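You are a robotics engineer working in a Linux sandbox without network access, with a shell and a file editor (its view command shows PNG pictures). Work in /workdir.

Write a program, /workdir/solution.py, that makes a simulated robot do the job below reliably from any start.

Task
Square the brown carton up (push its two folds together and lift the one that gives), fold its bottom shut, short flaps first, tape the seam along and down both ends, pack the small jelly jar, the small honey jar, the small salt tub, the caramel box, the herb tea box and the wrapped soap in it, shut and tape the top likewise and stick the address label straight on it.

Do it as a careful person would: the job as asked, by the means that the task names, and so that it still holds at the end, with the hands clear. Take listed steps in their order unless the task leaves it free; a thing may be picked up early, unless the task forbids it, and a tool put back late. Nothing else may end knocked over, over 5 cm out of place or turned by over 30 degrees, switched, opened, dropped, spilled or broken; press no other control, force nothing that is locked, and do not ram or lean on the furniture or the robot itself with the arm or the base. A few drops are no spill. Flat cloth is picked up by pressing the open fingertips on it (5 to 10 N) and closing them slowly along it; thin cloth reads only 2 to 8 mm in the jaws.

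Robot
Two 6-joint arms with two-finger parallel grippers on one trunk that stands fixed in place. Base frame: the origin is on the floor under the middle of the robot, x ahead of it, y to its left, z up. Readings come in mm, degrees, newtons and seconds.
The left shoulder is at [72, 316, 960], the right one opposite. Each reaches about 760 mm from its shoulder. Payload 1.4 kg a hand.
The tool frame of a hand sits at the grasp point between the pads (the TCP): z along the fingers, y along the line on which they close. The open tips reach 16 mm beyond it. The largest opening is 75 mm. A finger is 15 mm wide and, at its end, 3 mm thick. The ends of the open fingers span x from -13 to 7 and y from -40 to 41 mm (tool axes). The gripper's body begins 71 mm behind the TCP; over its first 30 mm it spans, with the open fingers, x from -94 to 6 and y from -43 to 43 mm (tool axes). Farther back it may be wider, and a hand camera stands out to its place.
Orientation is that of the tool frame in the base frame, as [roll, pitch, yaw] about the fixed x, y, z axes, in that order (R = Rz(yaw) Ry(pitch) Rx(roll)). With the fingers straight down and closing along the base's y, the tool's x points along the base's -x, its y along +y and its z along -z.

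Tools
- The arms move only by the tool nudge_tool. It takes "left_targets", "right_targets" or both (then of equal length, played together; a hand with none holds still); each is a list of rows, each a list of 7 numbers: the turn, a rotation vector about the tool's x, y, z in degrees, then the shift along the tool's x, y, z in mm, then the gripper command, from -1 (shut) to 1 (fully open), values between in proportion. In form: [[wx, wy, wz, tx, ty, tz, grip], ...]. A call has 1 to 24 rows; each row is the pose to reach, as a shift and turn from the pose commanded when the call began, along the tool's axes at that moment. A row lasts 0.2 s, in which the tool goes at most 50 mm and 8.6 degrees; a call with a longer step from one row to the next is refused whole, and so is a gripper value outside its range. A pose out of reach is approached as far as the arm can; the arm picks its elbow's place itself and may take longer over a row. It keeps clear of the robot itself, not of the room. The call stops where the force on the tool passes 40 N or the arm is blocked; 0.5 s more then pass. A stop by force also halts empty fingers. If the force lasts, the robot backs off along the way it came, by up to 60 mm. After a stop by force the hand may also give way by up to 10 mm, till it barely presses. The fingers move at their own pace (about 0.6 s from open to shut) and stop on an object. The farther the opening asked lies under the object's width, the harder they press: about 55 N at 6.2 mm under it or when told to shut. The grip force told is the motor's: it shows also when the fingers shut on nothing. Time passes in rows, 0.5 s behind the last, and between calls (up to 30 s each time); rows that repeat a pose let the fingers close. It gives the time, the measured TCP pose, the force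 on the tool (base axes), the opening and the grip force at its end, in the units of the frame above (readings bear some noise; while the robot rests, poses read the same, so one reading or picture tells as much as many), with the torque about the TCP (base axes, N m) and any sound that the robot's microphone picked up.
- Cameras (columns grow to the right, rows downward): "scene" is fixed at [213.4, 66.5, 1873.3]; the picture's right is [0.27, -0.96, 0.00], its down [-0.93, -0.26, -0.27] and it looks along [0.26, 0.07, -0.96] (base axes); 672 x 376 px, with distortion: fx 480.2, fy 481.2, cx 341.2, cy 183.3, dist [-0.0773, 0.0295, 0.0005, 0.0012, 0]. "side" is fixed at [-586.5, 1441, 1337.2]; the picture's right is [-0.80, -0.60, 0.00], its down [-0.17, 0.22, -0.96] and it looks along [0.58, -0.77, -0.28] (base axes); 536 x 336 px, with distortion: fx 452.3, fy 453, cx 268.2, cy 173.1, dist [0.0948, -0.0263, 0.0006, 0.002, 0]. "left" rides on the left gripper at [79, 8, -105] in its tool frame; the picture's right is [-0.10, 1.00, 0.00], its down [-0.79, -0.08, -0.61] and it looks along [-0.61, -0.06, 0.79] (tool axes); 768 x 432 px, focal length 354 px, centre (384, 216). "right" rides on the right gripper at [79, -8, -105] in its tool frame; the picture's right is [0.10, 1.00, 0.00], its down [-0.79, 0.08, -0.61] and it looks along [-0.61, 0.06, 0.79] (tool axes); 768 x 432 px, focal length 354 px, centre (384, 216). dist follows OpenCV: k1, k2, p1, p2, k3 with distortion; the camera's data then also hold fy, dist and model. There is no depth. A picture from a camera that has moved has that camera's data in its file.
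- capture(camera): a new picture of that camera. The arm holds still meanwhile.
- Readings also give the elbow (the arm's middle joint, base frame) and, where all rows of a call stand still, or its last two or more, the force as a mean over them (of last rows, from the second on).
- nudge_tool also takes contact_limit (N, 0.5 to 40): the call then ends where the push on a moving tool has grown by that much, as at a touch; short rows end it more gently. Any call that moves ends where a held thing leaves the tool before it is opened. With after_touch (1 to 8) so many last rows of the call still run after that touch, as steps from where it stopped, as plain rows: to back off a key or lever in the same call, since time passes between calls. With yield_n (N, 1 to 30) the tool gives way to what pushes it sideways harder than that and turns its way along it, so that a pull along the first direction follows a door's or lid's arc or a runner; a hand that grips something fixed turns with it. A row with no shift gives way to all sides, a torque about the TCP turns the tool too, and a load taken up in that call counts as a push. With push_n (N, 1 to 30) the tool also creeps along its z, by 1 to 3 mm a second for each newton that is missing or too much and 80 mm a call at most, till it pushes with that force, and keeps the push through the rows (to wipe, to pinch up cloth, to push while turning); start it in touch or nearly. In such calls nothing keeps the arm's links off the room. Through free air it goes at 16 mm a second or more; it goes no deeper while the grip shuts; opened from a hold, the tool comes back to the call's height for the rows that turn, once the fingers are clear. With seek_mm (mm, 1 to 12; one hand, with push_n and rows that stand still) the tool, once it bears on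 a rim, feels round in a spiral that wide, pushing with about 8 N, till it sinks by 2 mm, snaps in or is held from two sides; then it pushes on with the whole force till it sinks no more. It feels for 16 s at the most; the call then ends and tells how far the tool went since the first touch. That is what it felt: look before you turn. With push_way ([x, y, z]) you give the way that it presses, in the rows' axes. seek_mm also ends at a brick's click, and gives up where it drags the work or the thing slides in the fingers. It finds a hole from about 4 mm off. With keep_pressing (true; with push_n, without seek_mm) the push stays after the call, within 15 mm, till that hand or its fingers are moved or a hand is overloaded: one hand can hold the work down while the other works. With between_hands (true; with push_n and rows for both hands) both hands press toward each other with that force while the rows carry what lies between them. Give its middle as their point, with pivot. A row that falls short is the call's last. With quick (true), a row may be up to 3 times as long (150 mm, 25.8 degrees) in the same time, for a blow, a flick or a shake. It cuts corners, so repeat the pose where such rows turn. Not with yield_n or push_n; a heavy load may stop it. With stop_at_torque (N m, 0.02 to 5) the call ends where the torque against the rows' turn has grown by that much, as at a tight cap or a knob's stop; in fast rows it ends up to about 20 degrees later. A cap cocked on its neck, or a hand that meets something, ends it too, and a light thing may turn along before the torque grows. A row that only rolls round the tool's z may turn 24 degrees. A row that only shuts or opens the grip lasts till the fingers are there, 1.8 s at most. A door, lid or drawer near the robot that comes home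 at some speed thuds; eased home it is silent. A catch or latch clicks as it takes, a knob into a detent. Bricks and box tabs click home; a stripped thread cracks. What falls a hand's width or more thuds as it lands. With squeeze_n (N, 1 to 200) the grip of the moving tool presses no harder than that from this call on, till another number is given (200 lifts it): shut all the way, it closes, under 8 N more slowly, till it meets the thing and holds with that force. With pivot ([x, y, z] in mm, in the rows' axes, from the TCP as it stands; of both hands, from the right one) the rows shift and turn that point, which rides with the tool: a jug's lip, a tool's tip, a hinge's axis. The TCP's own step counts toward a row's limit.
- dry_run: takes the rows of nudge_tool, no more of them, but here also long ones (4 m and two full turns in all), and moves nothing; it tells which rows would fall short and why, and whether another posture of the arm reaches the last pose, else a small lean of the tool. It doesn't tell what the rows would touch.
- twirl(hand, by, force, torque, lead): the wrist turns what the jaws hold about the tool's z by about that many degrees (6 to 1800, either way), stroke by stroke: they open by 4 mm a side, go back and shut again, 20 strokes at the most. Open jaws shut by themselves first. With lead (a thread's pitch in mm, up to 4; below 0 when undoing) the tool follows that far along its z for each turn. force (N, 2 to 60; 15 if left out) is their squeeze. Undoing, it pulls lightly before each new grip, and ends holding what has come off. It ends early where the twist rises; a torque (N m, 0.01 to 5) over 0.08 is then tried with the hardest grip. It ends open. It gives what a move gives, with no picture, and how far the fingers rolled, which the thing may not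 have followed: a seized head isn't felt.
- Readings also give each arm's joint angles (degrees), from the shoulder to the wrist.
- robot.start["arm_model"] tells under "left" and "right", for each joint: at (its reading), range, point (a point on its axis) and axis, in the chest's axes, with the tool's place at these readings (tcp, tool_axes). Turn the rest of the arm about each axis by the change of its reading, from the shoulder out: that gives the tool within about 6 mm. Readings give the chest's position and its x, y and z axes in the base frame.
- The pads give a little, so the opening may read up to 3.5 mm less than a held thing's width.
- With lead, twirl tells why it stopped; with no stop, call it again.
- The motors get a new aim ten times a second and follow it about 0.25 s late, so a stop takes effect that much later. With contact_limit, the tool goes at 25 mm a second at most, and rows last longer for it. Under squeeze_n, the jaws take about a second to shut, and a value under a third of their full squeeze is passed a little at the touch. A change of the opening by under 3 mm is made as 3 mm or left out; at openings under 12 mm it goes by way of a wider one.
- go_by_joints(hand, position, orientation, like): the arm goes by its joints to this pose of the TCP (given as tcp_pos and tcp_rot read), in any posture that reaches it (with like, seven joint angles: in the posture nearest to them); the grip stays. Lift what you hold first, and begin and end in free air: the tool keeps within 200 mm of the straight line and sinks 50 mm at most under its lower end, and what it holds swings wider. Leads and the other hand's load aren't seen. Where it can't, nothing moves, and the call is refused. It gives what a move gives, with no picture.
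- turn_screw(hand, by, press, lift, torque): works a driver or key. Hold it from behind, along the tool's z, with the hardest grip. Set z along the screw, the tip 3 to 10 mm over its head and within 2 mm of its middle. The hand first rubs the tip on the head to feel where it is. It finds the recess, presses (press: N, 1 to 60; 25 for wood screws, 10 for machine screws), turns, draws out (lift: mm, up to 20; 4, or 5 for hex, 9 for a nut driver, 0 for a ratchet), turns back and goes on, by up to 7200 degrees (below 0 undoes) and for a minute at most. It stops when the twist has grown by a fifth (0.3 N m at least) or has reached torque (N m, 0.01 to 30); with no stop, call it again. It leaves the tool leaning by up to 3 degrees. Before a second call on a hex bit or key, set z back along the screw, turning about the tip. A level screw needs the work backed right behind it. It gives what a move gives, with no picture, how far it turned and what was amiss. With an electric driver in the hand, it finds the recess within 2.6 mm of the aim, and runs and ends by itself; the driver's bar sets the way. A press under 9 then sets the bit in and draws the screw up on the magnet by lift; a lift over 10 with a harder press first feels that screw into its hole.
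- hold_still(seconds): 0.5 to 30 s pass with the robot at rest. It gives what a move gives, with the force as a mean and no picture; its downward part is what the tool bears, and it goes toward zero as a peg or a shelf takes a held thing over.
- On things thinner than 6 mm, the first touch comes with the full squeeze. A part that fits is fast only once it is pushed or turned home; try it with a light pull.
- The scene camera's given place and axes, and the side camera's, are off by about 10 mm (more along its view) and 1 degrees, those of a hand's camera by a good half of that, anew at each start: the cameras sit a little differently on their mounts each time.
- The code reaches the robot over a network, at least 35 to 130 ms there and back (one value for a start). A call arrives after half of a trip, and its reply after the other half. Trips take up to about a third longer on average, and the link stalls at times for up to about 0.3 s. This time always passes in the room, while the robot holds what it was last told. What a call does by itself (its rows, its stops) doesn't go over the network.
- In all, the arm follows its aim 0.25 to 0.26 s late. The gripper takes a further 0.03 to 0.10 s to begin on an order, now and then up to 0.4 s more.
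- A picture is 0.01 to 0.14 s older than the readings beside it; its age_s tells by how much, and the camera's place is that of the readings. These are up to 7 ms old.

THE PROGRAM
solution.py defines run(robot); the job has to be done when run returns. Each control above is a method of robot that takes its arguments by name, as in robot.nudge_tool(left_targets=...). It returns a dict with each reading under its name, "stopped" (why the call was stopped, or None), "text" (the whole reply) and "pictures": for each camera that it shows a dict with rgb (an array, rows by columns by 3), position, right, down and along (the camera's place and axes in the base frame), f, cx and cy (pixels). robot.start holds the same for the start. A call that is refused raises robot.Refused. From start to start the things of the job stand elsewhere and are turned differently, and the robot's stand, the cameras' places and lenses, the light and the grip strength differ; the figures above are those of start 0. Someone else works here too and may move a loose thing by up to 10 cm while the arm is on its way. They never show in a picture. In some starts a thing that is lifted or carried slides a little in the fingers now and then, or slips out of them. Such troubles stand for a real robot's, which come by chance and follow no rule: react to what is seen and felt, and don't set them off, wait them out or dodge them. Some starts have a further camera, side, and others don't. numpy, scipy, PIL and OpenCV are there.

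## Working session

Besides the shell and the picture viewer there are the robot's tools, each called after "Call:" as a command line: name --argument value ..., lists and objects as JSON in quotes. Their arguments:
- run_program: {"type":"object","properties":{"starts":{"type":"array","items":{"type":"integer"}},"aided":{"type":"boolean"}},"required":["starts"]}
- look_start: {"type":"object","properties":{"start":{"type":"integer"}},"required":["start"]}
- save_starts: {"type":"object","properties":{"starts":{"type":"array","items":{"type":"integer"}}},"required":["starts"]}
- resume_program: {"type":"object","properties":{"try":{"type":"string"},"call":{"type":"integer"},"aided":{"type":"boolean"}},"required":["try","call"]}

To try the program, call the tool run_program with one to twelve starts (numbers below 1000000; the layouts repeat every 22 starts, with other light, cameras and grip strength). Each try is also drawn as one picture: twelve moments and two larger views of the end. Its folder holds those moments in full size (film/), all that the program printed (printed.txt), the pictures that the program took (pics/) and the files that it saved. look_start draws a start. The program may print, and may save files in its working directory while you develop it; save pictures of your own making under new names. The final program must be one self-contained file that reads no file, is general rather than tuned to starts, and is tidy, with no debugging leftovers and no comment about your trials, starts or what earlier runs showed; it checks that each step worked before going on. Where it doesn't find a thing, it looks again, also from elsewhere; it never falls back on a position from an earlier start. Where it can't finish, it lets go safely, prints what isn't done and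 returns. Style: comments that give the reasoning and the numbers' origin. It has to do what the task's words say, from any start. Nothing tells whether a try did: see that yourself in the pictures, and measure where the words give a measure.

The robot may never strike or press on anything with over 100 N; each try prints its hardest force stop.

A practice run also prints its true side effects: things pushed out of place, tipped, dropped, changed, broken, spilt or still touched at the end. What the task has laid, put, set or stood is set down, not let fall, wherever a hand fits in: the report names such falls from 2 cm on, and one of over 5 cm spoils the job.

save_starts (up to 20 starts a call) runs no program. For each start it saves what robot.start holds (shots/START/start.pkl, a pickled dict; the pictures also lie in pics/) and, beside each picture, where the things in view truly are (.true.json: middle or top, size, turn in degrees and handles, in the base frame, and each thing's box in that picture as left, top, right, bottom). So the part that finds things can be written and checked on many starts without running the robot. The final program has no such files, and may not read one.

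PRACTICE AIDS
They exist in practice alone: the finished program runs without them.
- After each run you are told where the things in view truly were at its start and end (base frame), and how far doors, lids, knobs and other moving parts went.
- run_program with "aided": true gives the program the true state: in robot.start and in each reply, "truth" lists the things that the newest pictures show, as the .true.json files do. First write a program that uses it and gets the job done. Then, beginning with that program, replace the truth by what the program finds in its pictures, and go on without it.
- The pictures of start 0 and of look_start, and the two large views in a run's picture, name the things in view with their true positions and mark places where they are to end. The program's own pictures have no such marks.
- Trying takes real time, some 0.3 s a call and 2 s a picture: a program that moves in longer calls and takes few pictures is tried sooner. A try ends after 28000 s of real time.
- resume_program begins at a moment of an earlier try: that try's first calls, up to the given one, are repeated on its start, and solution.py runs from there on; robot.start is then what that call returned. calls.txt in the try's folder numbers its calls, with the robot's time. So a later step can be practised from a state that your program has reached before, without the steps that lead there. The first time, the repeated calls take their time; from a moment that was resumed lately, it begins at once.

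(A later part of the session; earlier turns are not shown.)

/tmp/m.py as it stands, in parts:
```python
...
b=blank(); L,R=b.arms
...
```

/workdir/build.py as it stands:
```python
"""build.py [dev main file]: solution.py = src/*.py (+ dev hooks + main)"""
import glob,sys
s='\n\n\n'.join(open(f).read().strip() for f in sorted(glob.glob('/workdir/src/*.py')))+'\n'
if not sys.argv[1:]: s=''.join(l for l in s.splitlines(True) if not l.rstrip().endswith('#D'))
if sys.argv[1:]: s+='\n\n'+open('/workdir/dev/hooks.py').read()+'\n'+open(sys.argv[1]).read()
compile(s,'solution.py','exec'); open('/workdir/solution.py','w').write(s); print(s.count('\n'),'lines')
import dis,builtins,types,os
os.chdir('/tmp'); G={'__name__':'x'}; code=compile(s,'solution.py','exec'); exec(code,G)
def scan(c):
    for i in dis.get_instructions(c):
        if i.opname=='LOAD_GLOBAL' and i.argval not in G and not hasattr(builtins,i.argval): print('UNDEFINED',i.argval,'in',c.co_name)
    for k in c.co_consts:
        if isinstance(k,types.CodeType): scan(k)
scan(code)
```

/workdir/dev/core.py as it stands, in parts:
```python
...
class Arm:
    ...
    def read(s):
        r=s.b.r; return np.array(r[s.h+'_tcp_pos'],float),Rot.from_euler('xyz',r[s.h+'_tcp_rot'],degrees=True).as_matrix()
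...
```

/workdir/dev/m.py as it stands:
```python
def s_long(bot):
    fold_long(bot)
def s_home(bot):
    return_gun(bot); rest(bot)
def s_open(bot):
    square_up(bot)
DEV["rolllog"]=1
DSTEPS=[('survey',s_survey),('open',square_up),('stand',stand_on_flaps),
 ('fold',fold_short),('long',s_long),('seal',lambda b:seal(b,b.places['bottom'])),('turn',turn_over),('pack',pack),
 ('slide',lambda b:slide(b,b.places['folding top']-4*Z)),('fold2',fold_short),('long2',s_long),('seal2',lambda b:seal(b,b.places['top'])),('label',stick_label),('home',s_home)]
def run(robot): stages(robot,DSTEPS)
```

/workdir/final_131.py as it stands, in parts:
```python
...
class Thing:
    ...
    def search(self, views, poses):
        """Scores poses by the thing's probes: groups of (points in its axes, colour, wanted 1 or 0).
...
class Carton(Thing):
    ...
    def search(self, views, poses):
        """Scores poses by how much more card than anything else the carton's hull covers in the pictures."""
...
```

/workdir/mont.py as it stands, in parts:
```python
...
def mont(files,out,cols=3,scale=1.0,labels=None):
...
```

```bash
cd /workdir; cat src/d_things.py; cat src/e_survey.py
```

```text
# =====================================================================================
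# The things of the job. Sizes are measured; colour classes take
# warm = (r - b) / sum, green = (2 g - r - b) / sum and the brightness, all against the table.
# =====================================================================================
def card(warm, green, bright):
    return ramp(warm, 0.04, 0.18)


def lit_card(warm, green, bright):
    return np.clip(warm * bright / 0.22, 0, 1.3)


def brown(warm, green, bright):
    return np.minimum(ramp(warm, 0.05, 0.11), ramp(abs(green), 0.11, 0.07))


def vivid(warm, green, bright):
    return ramp(np.hypot(warm, green), 0.03, 0.17)


def grey(warm, green, bright):
    return np.minimum(ramp(np.hypot(warm, green), 0.07, 0.035), ramp(bright, 1.7, 1.3))


def gold(warm, green, bright):
    return np.minimum(ramp(warm, 0.07, 0.13), ramp(green, 0.045, 0.085))


def amber(warm, green, bright):
    return np.minimum(ramp(warm, 0.15, 0.25), ramp(green, -0.03, 0.01))


def orange(warm, green, bright):
    return np.minimum(ramp(warm, 0.22, 0.3), ramp(abs(green + 0.07), 0.09, 0.05))


def red(warm, green, bright):
    return ramp(green, -0.12, -0.22)


def blue(warm, green, bright):
    return ramp(warm, -0.05, -0.16)


def leaf(warm, green, bright):
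    return ramp(green - warm, 0.03, 0.13)


def white(warm, green, bright):
    return np.minimum(ramp(bright, 0.95, 1.65), ramp(np.hypot(warm, green), 0.13, 0.07))


def dark(warm, green, bright):
    return np.minimum(ramp(bright, 0.9, 0.7), ramp(warm, 0.0, -0.06))


LONG, SHORT, FLAP, CARD = 220.0, 150.0, 76.0, 4.0
HALF = SHORT / 2 + CARD  # from the seam to a long wall's outside
RIM = {'a': 47.0, 'n': 50.5}  # the flaps' creases over the walls' middle: short and long flaps
FLAPS = ('a+', 'a-', 'n+', 'n-')


class Carton(Thing):
    """x: the walls' middle (2), the long walls' heading, the walls' angle (90 is square), 4 flap angles.

    a runs along the long walls and n across them; a flap is named by the side that it hangs on.
    Lying on a long wall or on end, it has the flaps at work toward the robot; otherwise they are on top.
    """
    reaches, enough = (20, 14, 10, 7, 5, 3), (0.55, 60)
    slack = 6  # degrees by which a loose flap may differ from what is expected

    def __init__(self, x, state, taped=False):
        super().__init__('carton', card, np.array(x, float))
        self.state = state  # 'lying', 'on flaps', 'on end' or 'upright'
        self.taped = taped  # whether the flaps at work are

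    @property
    def spread(self):
        """Tape fixes the flaps, and with them the walls' angle."""
        return V(25, 25, 10, 0.1 if self.taped or self.state in ('on end', 'upright') else 10, *[0.1 if self.taped else self.slack] * 4)

    def placed(self, x):
        """The middle and the axes: along the long walls, across them, toward the flaps at work."""
        a = toward(x[2])
        if self.state == 'lying':
            return V(x[0], x[1], TABLE + CARD + SHORT / 2 * sind(x[3])), a, Z, np.cross(a, Z)
        if self.state == 'on end':
            return V(x[0], x[1], TABLE + CARD + LONG / 2), Z, np.cross(Z, a), -a
        return V(x[0], x[1], TABLE + RIM['n'] + (FLAP if self.state == 'on flaps' else CARD)), a, np.cross(Z, a), Z

    def panels(self, x):
        """Blocks for the walls, the flaps at work and the other flaps."""
        middle, a, n, w = self.placed(x)
        d = n * sind(x[3]) + a * cosd(x[3])
        walls, flaps, lower = [], [], []
        for key, angle in zip(FLAPS, x[4:]):
            sign, rim = (1 if key[1] == '+' else -1), RIM[key[0]]
            run, length, shift = (d, SHORT, a * LONG / 2) if key[0] == 'a' else (a, LONG, d * SHORT / 2)
            out = np.cross(run, w)
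            out = out * np.sign(out @ shift) * sign
            wall = middle + sign * shift + out * CARD / 2
            walls.append(block(wall, (length / 2, rim, CARD / 2), np.c_[run, w, out]))
            for group, up, t in ((flaps, w, angle), (lower, -w, 90 * (self.state in ('on end', 'upright')))):
                reach, face = up * cosd(t) - out * sind(t), up * sind(t) + out * cosd(t)
                hinge = wall + up * rim - out * CARD / 2
                group.append(block(hinge + reach * FLAP / 2 + face * CARD / 2,
                                   (length / 2 - 3, FLAP / 2, CARD / 2), np.c_[run, reach, face]))
        return walls, flaps, lower

    def parts(self, x):
        return [corners(b) for group in self.panels(x) for b in group]

    def blocks(self):
        return sum(self.panels(self.x), [])

    @property
    def yaws(self):
        return self.x[2] + np.arange(-48, 49, 8)

    def search(self, views, poses):
        """Scores poses by how much more card than anything else the carton's hull covers in the pictures."""
        hull = np.concatenate(self.parts(np.r_[0, 0, 0, self.x[3:]])) - Z * TABLE
        hull, score = hull[ConvexHull(hull.round(-1)).vertices], np.zeros(len(poses))
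        along = toward(poses[:, 2])[:, None]
        hulls = poses[:, None] * LEVEL + along * hull[:, :1] + np.cross(Z, along) * hull[:, 1:2] + Z * (TABLE + hull[:, 2:])
        for view in views:
            gain = cv2.resize((view.map(card) / FULL - 0.5) * (view.hidden == 0), None, fx=1 / 8, fy=1 / 8, interpolation=cv2.INTER_AREA)
            pixels, depth = view.project(hulls)
            area = (view.K[0, 0] * 200 / 8 / max(300, norm(self.p - view.eye))) ** 2
            for i in np.nonzero(depth.min(1) > 20)[0]:
                mask = np.zeros(gain.shape, np.uint8)
                fill(mask, (pixels[i] - 3.5) / 8)
                score[i] += gain[mask > 0].sum() / area
        return score

    def cover(self, views, flap, angle):
        """How much more card than anything else its outline would hold with one flap at this angle, in square cm."""
        total, parts = 0, self.parts(np.where(np.arange(8) == 4 + FLAPS.index(flap), angle, self.x))
        for view in views:
            mask = np.zeros(view.hidden.shape, np.uint8)
            for pixels, depth in map(view.project, parts):
                if depth.min() > 20:
                    fill(mask, pixels)
            gains = view.map(card)[(mask > 0) & (view.hidden == 0)] / FULL - 0.5
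            total += gains.sum() * (norm(self.top - view.eye) / view.K[0, 0] / 10) ** 2
        return total

    @property
    def top(self):
        """The middle of the face that the shut flaps make."""
        return self.placed(self.x)[0] + Z * (RIM['n'] + 2)

    def expect(self, **angles):
        """Sets flap angles, named far (a+), near (a-), left (n+) and right (n-)."""
        for name, angle in angles.items():
            self.x[4 + ('far', 'near', 'left', 'right').index(name)] = angle


class Sheet(Thing):
    """The upper faces of the flat carton. Its cut edges lie in shadow, so these give the sharper outline."""
    spread = V(40, 40, 10)
    reaches, enough = (20, 14, 8, 5, 3), (0.3, 60)
    yaws = np.arange(-150, -29, 6)

    def __init__(self, x=None):
        super().__init__('flat carton', lit_card, x)

    def parts(self, x):
        a = toward(x[2])  # to the right; the short wall lies on the left and slopes down to its fold
        faces = []
        for u0, u1, w0, w1 in ((-185, -35, -47, 47), (-35, 185, -50.5, 50.5), (-182, -39, 47, 123),
                               (-182, -39, -123, -47), (-31, 181, 50.5, 126.5), (-31, 181, -126.5, -50.5)):
            faces.append(np.array([V(x[0], x[1], TABLE + 13 + min(u + 35, 0) * 0.035) + a * u + np.cross(Z, a) * w
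                                   for u in (u0, u1) for w in (w0, w1)]))
        return faces

    def blocks(self):
        return [block(self.p + Z * 7, (185, 127, 7), rot(Z, self.x[2]))]

    def probes(self):
        inside = grid(np.linspace(-165, 165, 6), np.linspace(-108, 108, 4), [10])
        outside = np.r_[grid((-205, 205), (-90, 0, 90), [5]), grid(np.linspace(-150, 150, 4), (-147, 147), [5])]
        return [(inside, card, 1), (outside, card, 0)]


def ring(radius, z, count=8):
    return toward(np.arange(count) * 360 / count) * radius + Z * z


def rim(half_length, half_width, z):
    u, w = np.linspace(-half_length, half_length, 9), np.linspace(-half_width, half_width, 7)
    return np.r_[grid(u, w[[0, -1]], [z]), grid(u[[0, -1]], w, [z])]


def local(x, points):
    """Points given in a thing's own axes (heights over the table), in the base frame."""
    return V(x[0], x[1], TABLE) + np.asarray(points, float) @ rot(Z, x[2]).T


# Length, width and height; if it is round, the radii of its foot, shoulder and lid; the colours of its top and its sides.
GOODS = {'herb tea box': (V(50, 50, 64), None, leaf, leaf),
         'jelly jar': (V(52, 52, 62), (26, 26, 24), gold, red),
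         'salt tub': (V(50, 50, 60), (24, 25.5, 25.5), brown, blue),
         'caramel box': (V(52, 40, 60), None, vivid, orange),
         'honey jar': (V(52, 52, 62), (26, 26, 24), gold, amber),
         'soap': (V(54, 42, 34), None, white, None)}


class Item(Thing):
    farthest = 740  # no hand reaches beyond that, and the pictures on the board look much like goods

    def __init__(self, name):
        self.size, self.radii, self.top, self.side = GOODS[name]
        super().__init__(name, vivid if self.side else white)
        self.round = self.radii is not None
        self.weight, self.holder = 1.5 if self.round else 0.7, None
        self.hold = 0.75 * self.size[2]  # the height at which it is pinched: high, so that the hand needn't go deep into the carton
        self.turns = (0,) if self.round else range(0, 90 if self.size[0] == self.size[1] else 180, 30)

    def solid(self, x):
        length, width, height = self.size
        if self.round:
            return local(x, np.concatenate([ring(r, z, 20) for r, z in zip(self.radii, (0, height - 12, height))]))
        return local(x, grid((-length / 2, length / 2), (-width / 2, width / 2), (0, height)))

    def parts(self, x):
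        # The soap's sides are as grey as the table: only its top stands out.
        return [self.solid(x) if self.side else self.solid(x)[1::2]]

    def bulk(self):
        return [self.solid(self.x)]

    def blocks(self):
        return [block(self.p + Z * self.size[2] / 2, self.size / 2, rot(Z, self.x[2]))]

    def probes(self):
        height = self.size[2]
        return [(ring(13, height, 6), self.top, 1), (ring(50, height), self.top, 0), (ring(60, 0), grey, 1)] \
            + [(ring(20, 12), self.side, 1)] * bool(self.side)


class Gun(Thing):
    """x: the middle of the handle and the heading from there toward the roller. It lies on its side."""
    AXIS = 29.0  # the height of its middle plane
    yaws = np.arange(0, 360, 8)

    def __init__(self, x=None):
        super().__init__('tape gun', vivid, x)

    def parts(self, x):
        handle = np.r_[grid((-55, 69), (-12, 12), (17, 43)), grid((-55, 69), (-8, 8), (13, 47))]
        return [local(x, handle), local(x, np.r_[ring(53.5, 4, 24), ring(53.5, 55, 24)] + V(132, 25, 0))]

    def bulk(self):
        return self.parts(self.x) + [local(self.x, grid((190, 247), (-46, 0), (4, 54)))]

    def blocks(self):
        return [block(local(self.x, middle), half, rot(Z, self.x[2])) for middle, half in
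                (((10, 0, 29), (66, 12, 17)), ((133, 20, 29), (54, 59, 29)), ((215, -23, 29), (33, 24, 29)))]

    def probes(self):
        return [(grid((-45, 0, 45), [0], [38]), red, 1), (ring(22, 54, 6) + V(133, 25, 0), red, 1),
                (np.r_[grid((-45, 0, 45), (-30, 30), [38]), ring(47, 54) + V(133, 25, 0)], red, 0)]


class Label(Thing):
    """x: the label's middle on its feeder, and the heading from its free end to its far end."""
    yaws = np.arange(-60, 61, 8)

    def __init__(self, height=75.0):
        super().__init__('label', white)
        self.height = height

    def parts(self, x):
        return [local(x, grid((-57, 57), (-38, 38), [self.height]))]

    def bulk(self):
        return [corners(b) for b in self.blocks()]

    def blocks(self):
        return [block(local(self.x, (26, 0, 37.5)), (59, 60, 37.5), rot(Z, self.x[2])),
                block(local(self.x, (-40, 0, 74)), (17, 38, 1), rot(Z, self.x[2]))]

    def probes(self):
        return [(grid((-50, -15, 15, 50), (-30, 30), [self.height]), white, 1),
                (np.r_[grid((-5, 30, 65), (-49, 49), [self.height]), grid([70], (-25, 0, 25), [self.height])], dark, 1)]


class Board(Thing):
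    """The card of instructions, 410 x 300, which leans back by 30 degrees. x: its foot's middle and facing."""
    yaws = np.arange(-16, 17, 4)
    LEAN = rot(Y, 30)

    def __init__(self):
        super().__init__('instruction board', brown)

    def face(self, points):
        return V(*[(0, -u, w) for u, w in points]) @ self.LEAN.T + Z * 8

    def parts(self, x):
        return [local(x, self.face([(u, w) for u in (-205, 205) for w in (0, 300)]))]

    def blocks(self):
        return [block(local(self.x, self.face([(0, 150)])[0] + X * 40), (40, 205, 150), rot(Z, self.x[2]) @ self.LEAN)]

    def probes(self):
        drawn = [(u + d, w) for u, w in ((-152, 213), (-52, 222), (48, 226), (148, 228), (-150, 128), (-52, 138),
                                         (48, 120), (-100, 32), (100, 62)) for d in (-15, 15)]
        blank = [(u, w) for u in (-105, 0, 100) for w in (130, 225)] + [(u, w) for u in (-150, -50, 50, 150)
                                                                        for w in (90, 178)] + [(0, 50), (150, 135)]
        return [(self.face(drawn), brown, 1), (self.face(blank), brown, 0)]

    def bulk(self):
        return []

    def confirm(self, views, others, pose):
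        self.x = pose
        return self.score > 0.3


def locate(bot, views, thing, near=None, within=130):
    """Searches the table, or the part round `near`, and fits the best match. Tells whether it is convincing."""
    xs, ys = (np.arange(230, 960, 10), np.arange(-650, 800, 10)) if near is None else \
        (np.arange(c - within, c + within + 1, 10) for c in near[:2])
    poses = grid(xs[xs < thing.farthest], ys, thing.yaws)
    for box in bot.obstacles(thing):
        poses = poses[block_distance(poses * LEVEL + Z * box[0][2], box) > 12]
    score = thing.search(views, poses) if len(poses) else np.zeros(1)
    before, trials = thing.x, [(False, 0, 0, thing.x)]
    for _ in range(3):
        thing.score = score.max()
        if thing.score < 0.015 or max(trial[:2] for trial in trials) > (True, thing.enough[0] + 0.12):
            break
        pose = poses[score.argmax()]
        for turn in thing.turns:
            thing.x = before
            trials.append((thing.confirm(views, bot.things, pose + Z * turn), thing.support, thing.found, thing.x))
        score = score * (norm((poses - pose) * V(1, 1, 2 * (len(thing.yaws) > 1))) > 40)
    good, thing.support, thing.found, x = max(trials, key=lambda trial: trial[:2])
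    thing.x = x if good else before
    return good


def find_fence(views):
    """The y at which the grey table ends on the right. A fence may stand right there."""
    ys = np.arange(-440, -800, -10.0)
    points = grid(np.arange(430, 800, 20), ys, [TABLE]).reshape(-1, len(ys), 3)
    total, count = (a.sum(0) for a in sightings(views, grey, points))
    share = total / (count + 1)
    return ys[np.cumsum(share - 0.45).argmax()]
# =====================================================================================
# Looking round. The hands take pictures of the flat carton from very different postures:
# as it must come out at one place in all of them, they tell each arm's errors.
# =====================================================================================
# Postures of the right hand, which the left one takes mirrored: TCP, then lean ahead, lean aside, spin, yaw.
REST = (240, -330, 990, 5, 0, 0, 0)
NEAR, FAR = (310, -350, 975, -6, 0, 0, -8), (400, -320, 960, 5, 10, -35, 0)
WIDE, WIDE_FAR = (310, -500, 990, 0, 0, 0, -35), (420, -480, 980, 10, 0, -20, -20)  # the left side has no fence
SIDEWAYS, AHEAD, ROLLED = (350, -290, 935, 0, 40, 30, 0), (290, -300, 980, 40, -10, 20, 0), (340, -300, 950, 40, 20, 100, 0)
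ACROSS, OVER, BEYOND = (350, -30, 910, 30, 40, -30, 0), (330, -40, 920, 20, -20, 30, 0), (490, -40, 950, 40, 10, 90, 0)
WATCH = (300, -240, 1000, 25, 0, 0, 48)  # shows the middle of the table and doesn't hide it from above
ASIDE = (300, -335, 1000, 25, 0, 0, 56)  # the same, and clear of the other hand with the carton
ROUND = ((WIDE, NEAR), (WIDE_FAR, FAR), (SIDEWAYS, ACROSS), (ROLLED, OVER), (ROLLED, BEYOND), (AHEAD, ROLLED),
         (OVER, ROLLED), (BEYOND, AHEAD), (ACROSS, SIDEWAYS), (NEAR, REST))


def posture(arm, numbers):
    x, y, z, ahead, aside, spin, yaw = numbers
    return V(x, y * arm.side, z), tool(ahead, aside * arm.side, spin * arm.side, yaw * arm.side)


def rest(bot, *arms, grip=None):
    """Takes the hands out of the way of the work and of the scene camera."""
    for arm in arms or bot.arms:
        if norm(arm.aim[0] - posture(arm, REST)[0]) > 5:
            bot.go(arm, *posture(arm, REST), grip)


def look_round(bot):
    views = []
    for pair in ((REST, REST),) + ROUND:
        moved = [arm for arm, new in zip(bot.arms, pair) if norm(arm.aim[0] - posture(arm, new)[0]) > 5]
        bot.move_both(*[(*posture(arm, new), 1) for arm, new in zip(bot.arms, pair)], by_joints=True)
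        views += [bot.look(arm) for arm in moved + [None] * (not views)]
    return views


def calibrate(bot, views, things, reaches):
    fit(views, things, bot.things, reaches, calibrate=True)
    for view in views:
        view.place()


def rough_errors(arm, views, sheet):
    """Draws errors at random, ever nearer to the best so far: the fit needs the sheet within 30 px to begin with."""
    rims = [rim(185 + out, 127 + out, 10) for out in (-30, -12, 12, 30)]
    points, signs = local(sheet.x, np.concatenate(rims)), np.repeat((1, 1, -1, -1), len(rims[0]))
    random = np.random.default_rng(0)

    def merit(error):
        for view in views:
            view.eye, view.axes = view.pose(error)
        total, count = sightings(views, card, points)
        return signs @ (total - count / 2) - norm((error - arm.usual) / arm.spread) ** 2

    for scale in (0.7, 0.5, 0.4, 0.3, 0.2):
        arm.error[:] = max([arm.error, *arm.error + scale * arm.spread * random.normal(size=(50, len(arm.error)))], key=merit)


def survey(bot, views):
    for arm in bot.arms:
        find_mount(arm, [v for v in views if v.arm is arm])
    for view in views:
        view.place()
    bot.carton = Sheet()
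    poses = grid(np.arange(250, 720, 12), np.arange(-350, 400, 12), Sheet.yaws)
    score = bot.carton.search(views[:5], poses)
    if score.max() < 0.25:
        raise Failed('the flat carton is not to be seen')
    bot.carton.x = poses[score.argmax()]
    bot.things = [bot.carton]
    fit([view for view in views if not view.arm], bot.things, reaches=(12, 8, 5))
    for arm in bot.arms:
        rough_errors(arm, [view for view in views if view.arm is arm], bot.carton)
    calibrate(bot, views, bot.things, (30, 20, 12))
    calibrate(bot, views, bot.things, (8, 5, 3))
    bot.board, bot.gun, bot.label, bot.items = Board(), Gun(), Label(), [Item(name) for name in GOODS]
    bot.fence = find_fence(views)
    bot.room.append(block((600, bot.fence - 100, 1000), (900, 100, 1000)))
    for thing in [bot.board, bot.gun, bot.label] + bot.items:
        locate(bot, views, thing)
        bot.things.append(thing)
    calibrate(bot, views, [t for t in bot.things if t is not bot.board and t.x is not None], (4, 3, 3))
    for thing in bot.things:
        if thing.x is None and thing is not bot.board:
            look_for(bot, thing, views, bot.arms)
    # The table reaches at least as near to the robot as what lies on it.
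    bot.edge = min(corners(bot.carton.blocks()[0])[:, 0].min() + 15, min(item.p[0] for item in bot.items) - 30)


def watch(bot, *arms, where=WATCH):
    """Takes the hands to where they see the work."""
    for arm in arms:
        if norm(arm.aim[0] - posture(arm, where)[0]) > 5:
            bot.go(arm, *posture(arm, where), 1)


def look_for(bot, thing, views, arms):
    """Searches for a thing with more and more pictures from these arms: for what is carried, on the whole table."""
    for pair in ((WATCH, WATCH), (WIDE, NEAR), (WIDE_FAR, FAR), (SIDEWAYS, ACROSS)):
        for arm in arms:
            bot.go(arm, *posture(arm, pair[arm is bot.right]), 1)
        views = views + [bot.look(camera) for camera in (None, *arms)]
        if locate(bot, views, thing, None if isinstance(thing, (Item, Gun)) else thing.x, 230):
            return
    raise Failed(f'the {thing.name} is not to be seen')


def find_lost(bot, arm, thing):
    """Looks for what has slipped out of the hand: from above where that was, then on the whole table."""
    below = (arm.aim[0] if arm.lost_at is None else arm.lost_at) * LEVEL + Z * TABLE
    arm.load = arm.held = arm.lost_at = None
    above = below + Z * (distance(below, bot.carton.blocks()) < 120) * 100 + Z * 190
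    bot.play({arm: arm.plan([(None, None, 1)])}, squeeze_n=200)
    bot.go(arm, above, arm.reaching(tool(5), above))
    bot.things.append(thing)
    if not locate(bot, [bot.look(camera) for camera in (None, *bot.arms)], thing, below, 160):
        look_for(bot, thing, [], [arm])


def follow(bot, thing, *cameras):
    """Finds a thing afresh, as it may have been moved, and tells how far.

    A camera is an arm, or None for the scene. If the arms had to go and look for it, the answer is infinite.
    """
    before = thing.x
    views = [bot.look(camera) for camera in cameras]
    if not thing.confirm(views, bot.things, before[:3]) or thing.support < 0.57:
        thing.x = before
        views += [bot.look(camera) for camera in (None, *bot.arms) if camera not in cameras]
        if not locate(bot, views, thing, before):
            look_for(bot, thing, [], [arm for arm in cameras if arm])
            return np.inf
    return norm(thing.x[:2] - before[:2])


def glance(bot, *cameras):
    """Follows the carton while a hand partly hides it, and tells whether it could.

    With so little outline a fit may settle beside the truth, so it is begun from several poses.
    """
    carton, before, views, fits = bot.carton, bot.carton.x, [bot.look(camera) for camera in cameras], []
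    for shift in np.r_[[0 * X], np.diag((14, 14, 9)), -np.diag((14, 14, 9))]:
        carton.x = before
        fits.append((carton.confirm(views, bot.things, before[:3] + rot(Z, before[2]) @ shift), carton.support, carton.x))
    good, carton.support, x = max(fits, key=lambda found: found[:2])
    carton.x = x if good else before
    return good


def recognise(bot, *cartons):
    """Looks which of these ways the carton stands, each with its likely place, the expected one first. Gives the pictures."""
    watch(bot, *bot.arms)
    views = [bot.look(camera) for camera in (None, *bot.arms)]

    def merit(carton):
        bot.things[0] = bot.carton = carton
        return locate(bot, views, carton, carton.x) * carton.support

    merits = [merit(cartons[0])]
    if merits[0] < 0.75:
        merits += [merit(carton) - 0.05 for carton in cartons[1:]]
    bot.things[0] = bot.carton = cartons[np.argmax(merits)]
    LOG('    recognise', bot.carton.state, np.round(merits, 2).tolist(), bot.carton.x.round())  #D
    if max(merits) <= 0:
        look_for(bot, bot.carton, views, bot.arms)
    return views


def hover(bot, thing, poses, also=(), within=20):
    """Takes hands to their poses(), which depend on where the thing is, and looks from there until it has stayed put.

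    poses() gives {arm: (place, tool axes, grip, the point of the tool)}.
    """
    settled = False
    for _ in range(5):
        for arm, (*pose, point) in poses().items():
            bot.go(arm, *pose, point=point)
        before = thing.x
        if settled or follow(bot, thing, None, *poses(), *also) < within:
            return
        settled = norm(thing.x[:2] - before[:2]) < 10  # it is there, but only to be made out from farther off
    raise Failed(f'the {thing.name} does not stay in its place')
```

View /workdir/runs/131_start179/film.png

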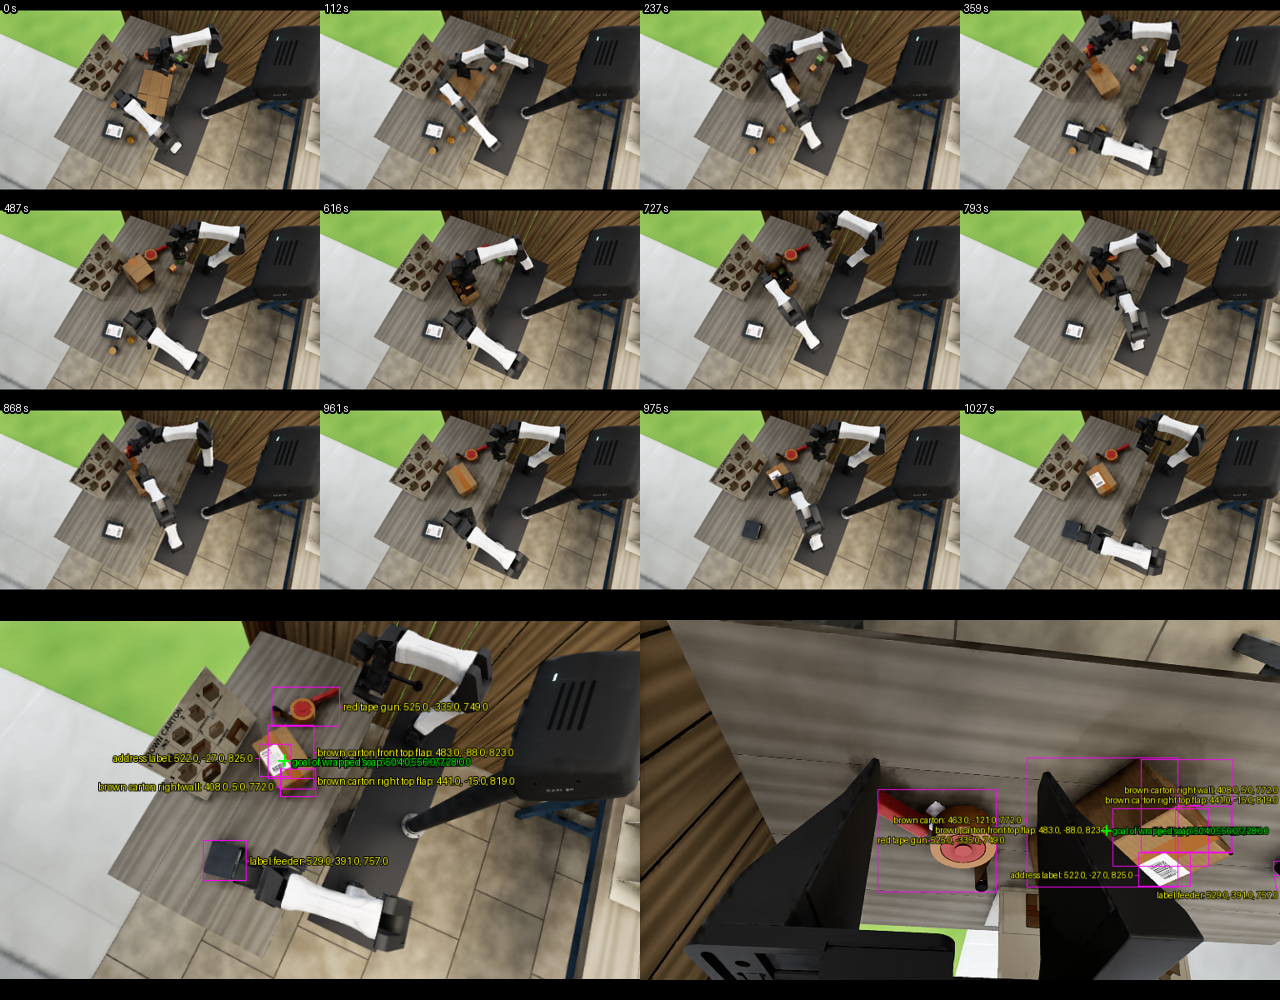

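```bash
cd /workdir; python3 build.py dev/m.py; python3 - <<'E'
import glob,os,cv2,sys
sys.path.insert(0,'/workdir'); from mont import mont
d='runs/131_start179'
L=open(d+'/calls.txt').read().splitlines()
print(L[:3])
ps={int(os.path.basename(f).split('_')[0]):f for f in glob.glob(d+'/pics/*.png')}
import re
T={}
for l in L:
    m=re.match(r'\s*(\d+)\D+?([\d.]+)',l)
for l in L:
    if 'capture' in l and re.search(r'\b(6[5-9]\d|7[0-2]\d)\.\d',l): print(l)
E
```

```text
3184 lines
['1 1.8 s nudge_tool', '2 1.9 s capture', '3 2.0 s capture']
481 653.5 s capture
482 653.6 s capture
483 653.7 s capture
498 673.2 s capture
499 673.4 s capture
500 673.5 s capture
505 680.3 s capture
506 680.5 s capture
507 680.6 s capture
512 691.7 s capture
513 691.8 s capture
514 692.0 s capture
531 715.6 s capture
532 715.7 s capture
533 715.8 s capture
544 726.6 s capture
545 726.7 s capture
```

```bash
cd /workdir; ls runs/131_start179/pics | awk -F_ '$1>=478 && $1<=515' | tr '\n' ' '; python3 - <<'E'
import glob,os,cv2,sys
sys.path.insert(0,'/workdir'); from mont import mont
d='runs/131_start179'
ps={int(os.path.basename(f).split('_')[0]):f for f in glob.glob(d+'/pics/*.png')}
ns=[n for n in sorted(ps) if 478<=n<=520][:16]
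mont([cv2.resize(cv2.imread(ps[n]),(384,216)) for n in ns],'v/s179.png',4,1,[str(n) for n in ns])
E
```

```text
478_right.json 478_right.png 484_scene.json 484_scene.png 485_right.json 485_right.png 486_left.json 486_left.png 501_right.json 501_right.png 504_scene.json 504_scene.png 505_right.json 505_right.png 507_right.json 507_right.png 508_scene.json 508_scene.png 509_left.json 509_left.png 511_right.json 511_right.png 
```

View /workdir/v/s179.png

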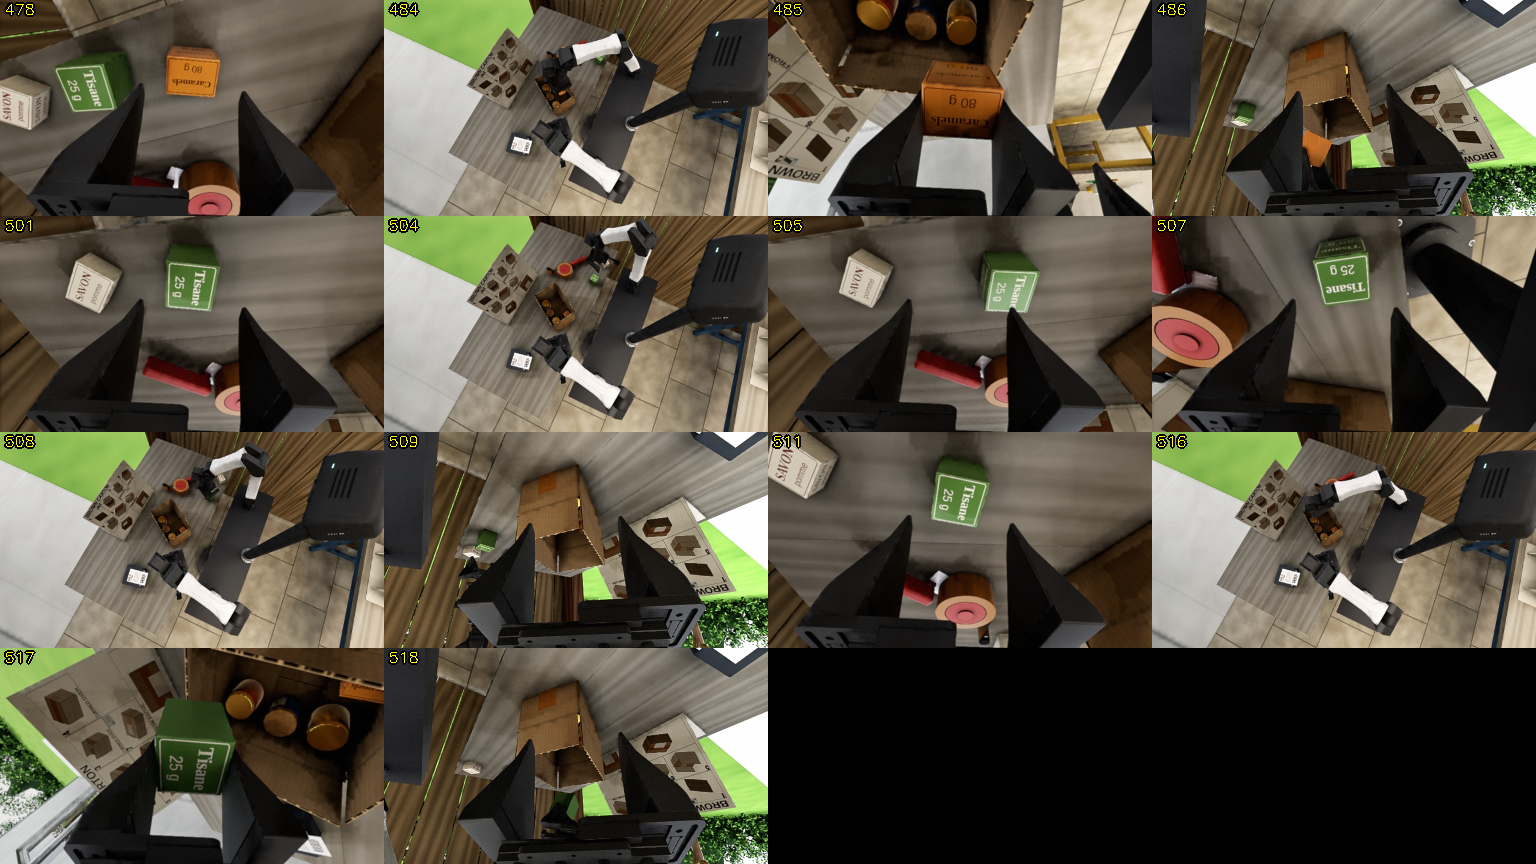

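Call:
run_program --starts '[180]' --aided true

```text
start 180: the program ran to its end; ended at 1658 s after 1255 calls; force stops 0; side effects: none; picture: runs/132_start180/film.png
truly, at the start (base frame, mm): brown carton middle [474.0, 34.0, 722.0], turned -113.0 degrees; small jelly jar middle [358.0, 284.0, 751.0], turned -172.0 degrees; brown carton inside top [433.0, 52.0, 798.0], turned -113.0 degrees; small honey jar middle [567.0, 372.0, 751.0], turned -87.0 degrees; small salt tub middle [332.0, 403.0, 750.0], turned 77.0 degrees; caramel box middle [315.0, -237.0, 750.0], turned -46.0 degrees; herb tea box middle [315.0, -417.0, 752.0], turned 110.0 degrees; wrapped soap middle [310.0, -554.0, 737.0], turned -158.0 degrees; address label middle [563.0, 261.0, 795.0], turned -111.0 degrees; brown carton left bottom flap middle [409.0, 100.0, 728.0], turned to 0.0 degrees (shut 90.0, open 0.0); brown carton front bottom flap middle [392.0, 69.0, 722.0], turned to 0.0 degrees (shut 90.0, open 0.0); brown carton back bottom flap middle [333.0, -69.0, 731.0], turned to 0.0 degrees (shut 90.0, open 0.0); brown carton right bottom flap middle [323.0, -103.0, 724.0], turned to -0.0 degrees (shut 90.0, open 0.0); brown carton left wall middle [487.0, 66.0, 728.0], turned to 2.0 degrees (shut 90.0, open 0.0); brown carton back wall middle [415.0, -104.0, 731.0], turned to 178.0 degrees (shut 90.0, open 0.0); label feeder middle [588.0, 252.0, 757.0], turned -111.0 degrees
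truly, at the end (base frame, mm): brown carton middle [456.0, -128.0, 772.0], turned 151.0 degrees; small jelly jar middle [584.0, -68.0, 758.0], turned 43.0 degrees; brown carton inside top [493.0, -60.0, 728.0], turned 151.0 degrees; small honey jar middle [464.0, 11.0, 758.0], turned 130.0 degrees; small salt tub middle [530.0, -24.0, 755.0], turned -7.0 degrees; caramel box middle [415.0, -60.0, 757.0], turned 63.0 degrees; herb tea box middle [529.0, -135.0, 759.0], turned 152.0 degrees; wrapped soap middle [480.0, -86.0, 740.0], turned 151.0 degrees; address label middle [512.0, -29.0, 825.0], turned -118.0 degrees; brown carton front top flap middle [474.0, -94.0, 823.0], turned to 90.3 degrees (shut 90.0, open 0.0); brown carton right top flap middle [428.0, -25.0, 819.0], turned to 90.0 degrees (shut 90.0, open 0.0); red tape gun middle [546.0, -411.0, 749.0], turned 48.0 degrees; brown carton right wall middle [395.0, -7.0, 772.0], turned to 89.8 degrees (shut 90.0, open 0.0); brown carton front bottom flap middle [474.0, -94.0, 722.0], turned to 90.0 degrees (shut 90.0, open 0.0); label feeder middle [588.0, 252.0, 757.0], turned -111.0 degrees; brown carton left top flap middle [558.0, -96.0, 819.0], turned to 90.0 degrees (shut 90.0, open 0.0)
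truly, parts that move: brown carton left bottom flap turns from 90 (shut) to 0 (open) degrees: 0 at the start, -2.8 to 119.7 on the way, 89.7 at the end; brown carton front bottom flap turns from 90 (shut) to 0 (open) degrees: 0 at the start, -3.3 to 90.3 on the way, 90 at the end; brown carton back bottom flap turns from 90 (shut) to 0 (open) degrees: 0 at the start, -6.9 to 90.3 on the way, 90 at the end; brown carton right bottom flap turns from 90 (shut) to 0 (open) degrees: -0 at the start, -0 to 120.7 on the way, 89.7 at the end; brown carton left wall turns from 90 (shut) to 0 (open) degrees: 2 at the start, 2 to 135 on the way, 89.8 at the end; brown carton back wall turns from 90 (shut) to 0 (open) degrees: 178 at the start, 45 to 178 on the way, 90.2 at the end; brown carton back top flap turns from 90 (shut) to 0 (open) degrees: 0 at the start, -1.7 to 90.3 on the way, 90.3 at the end; brown carton right wall turns from 90 (shut) to 0 (open) degrees: 2 at the start, 2 to 135 on the way, 89.8 at the end
DONE 1658
```

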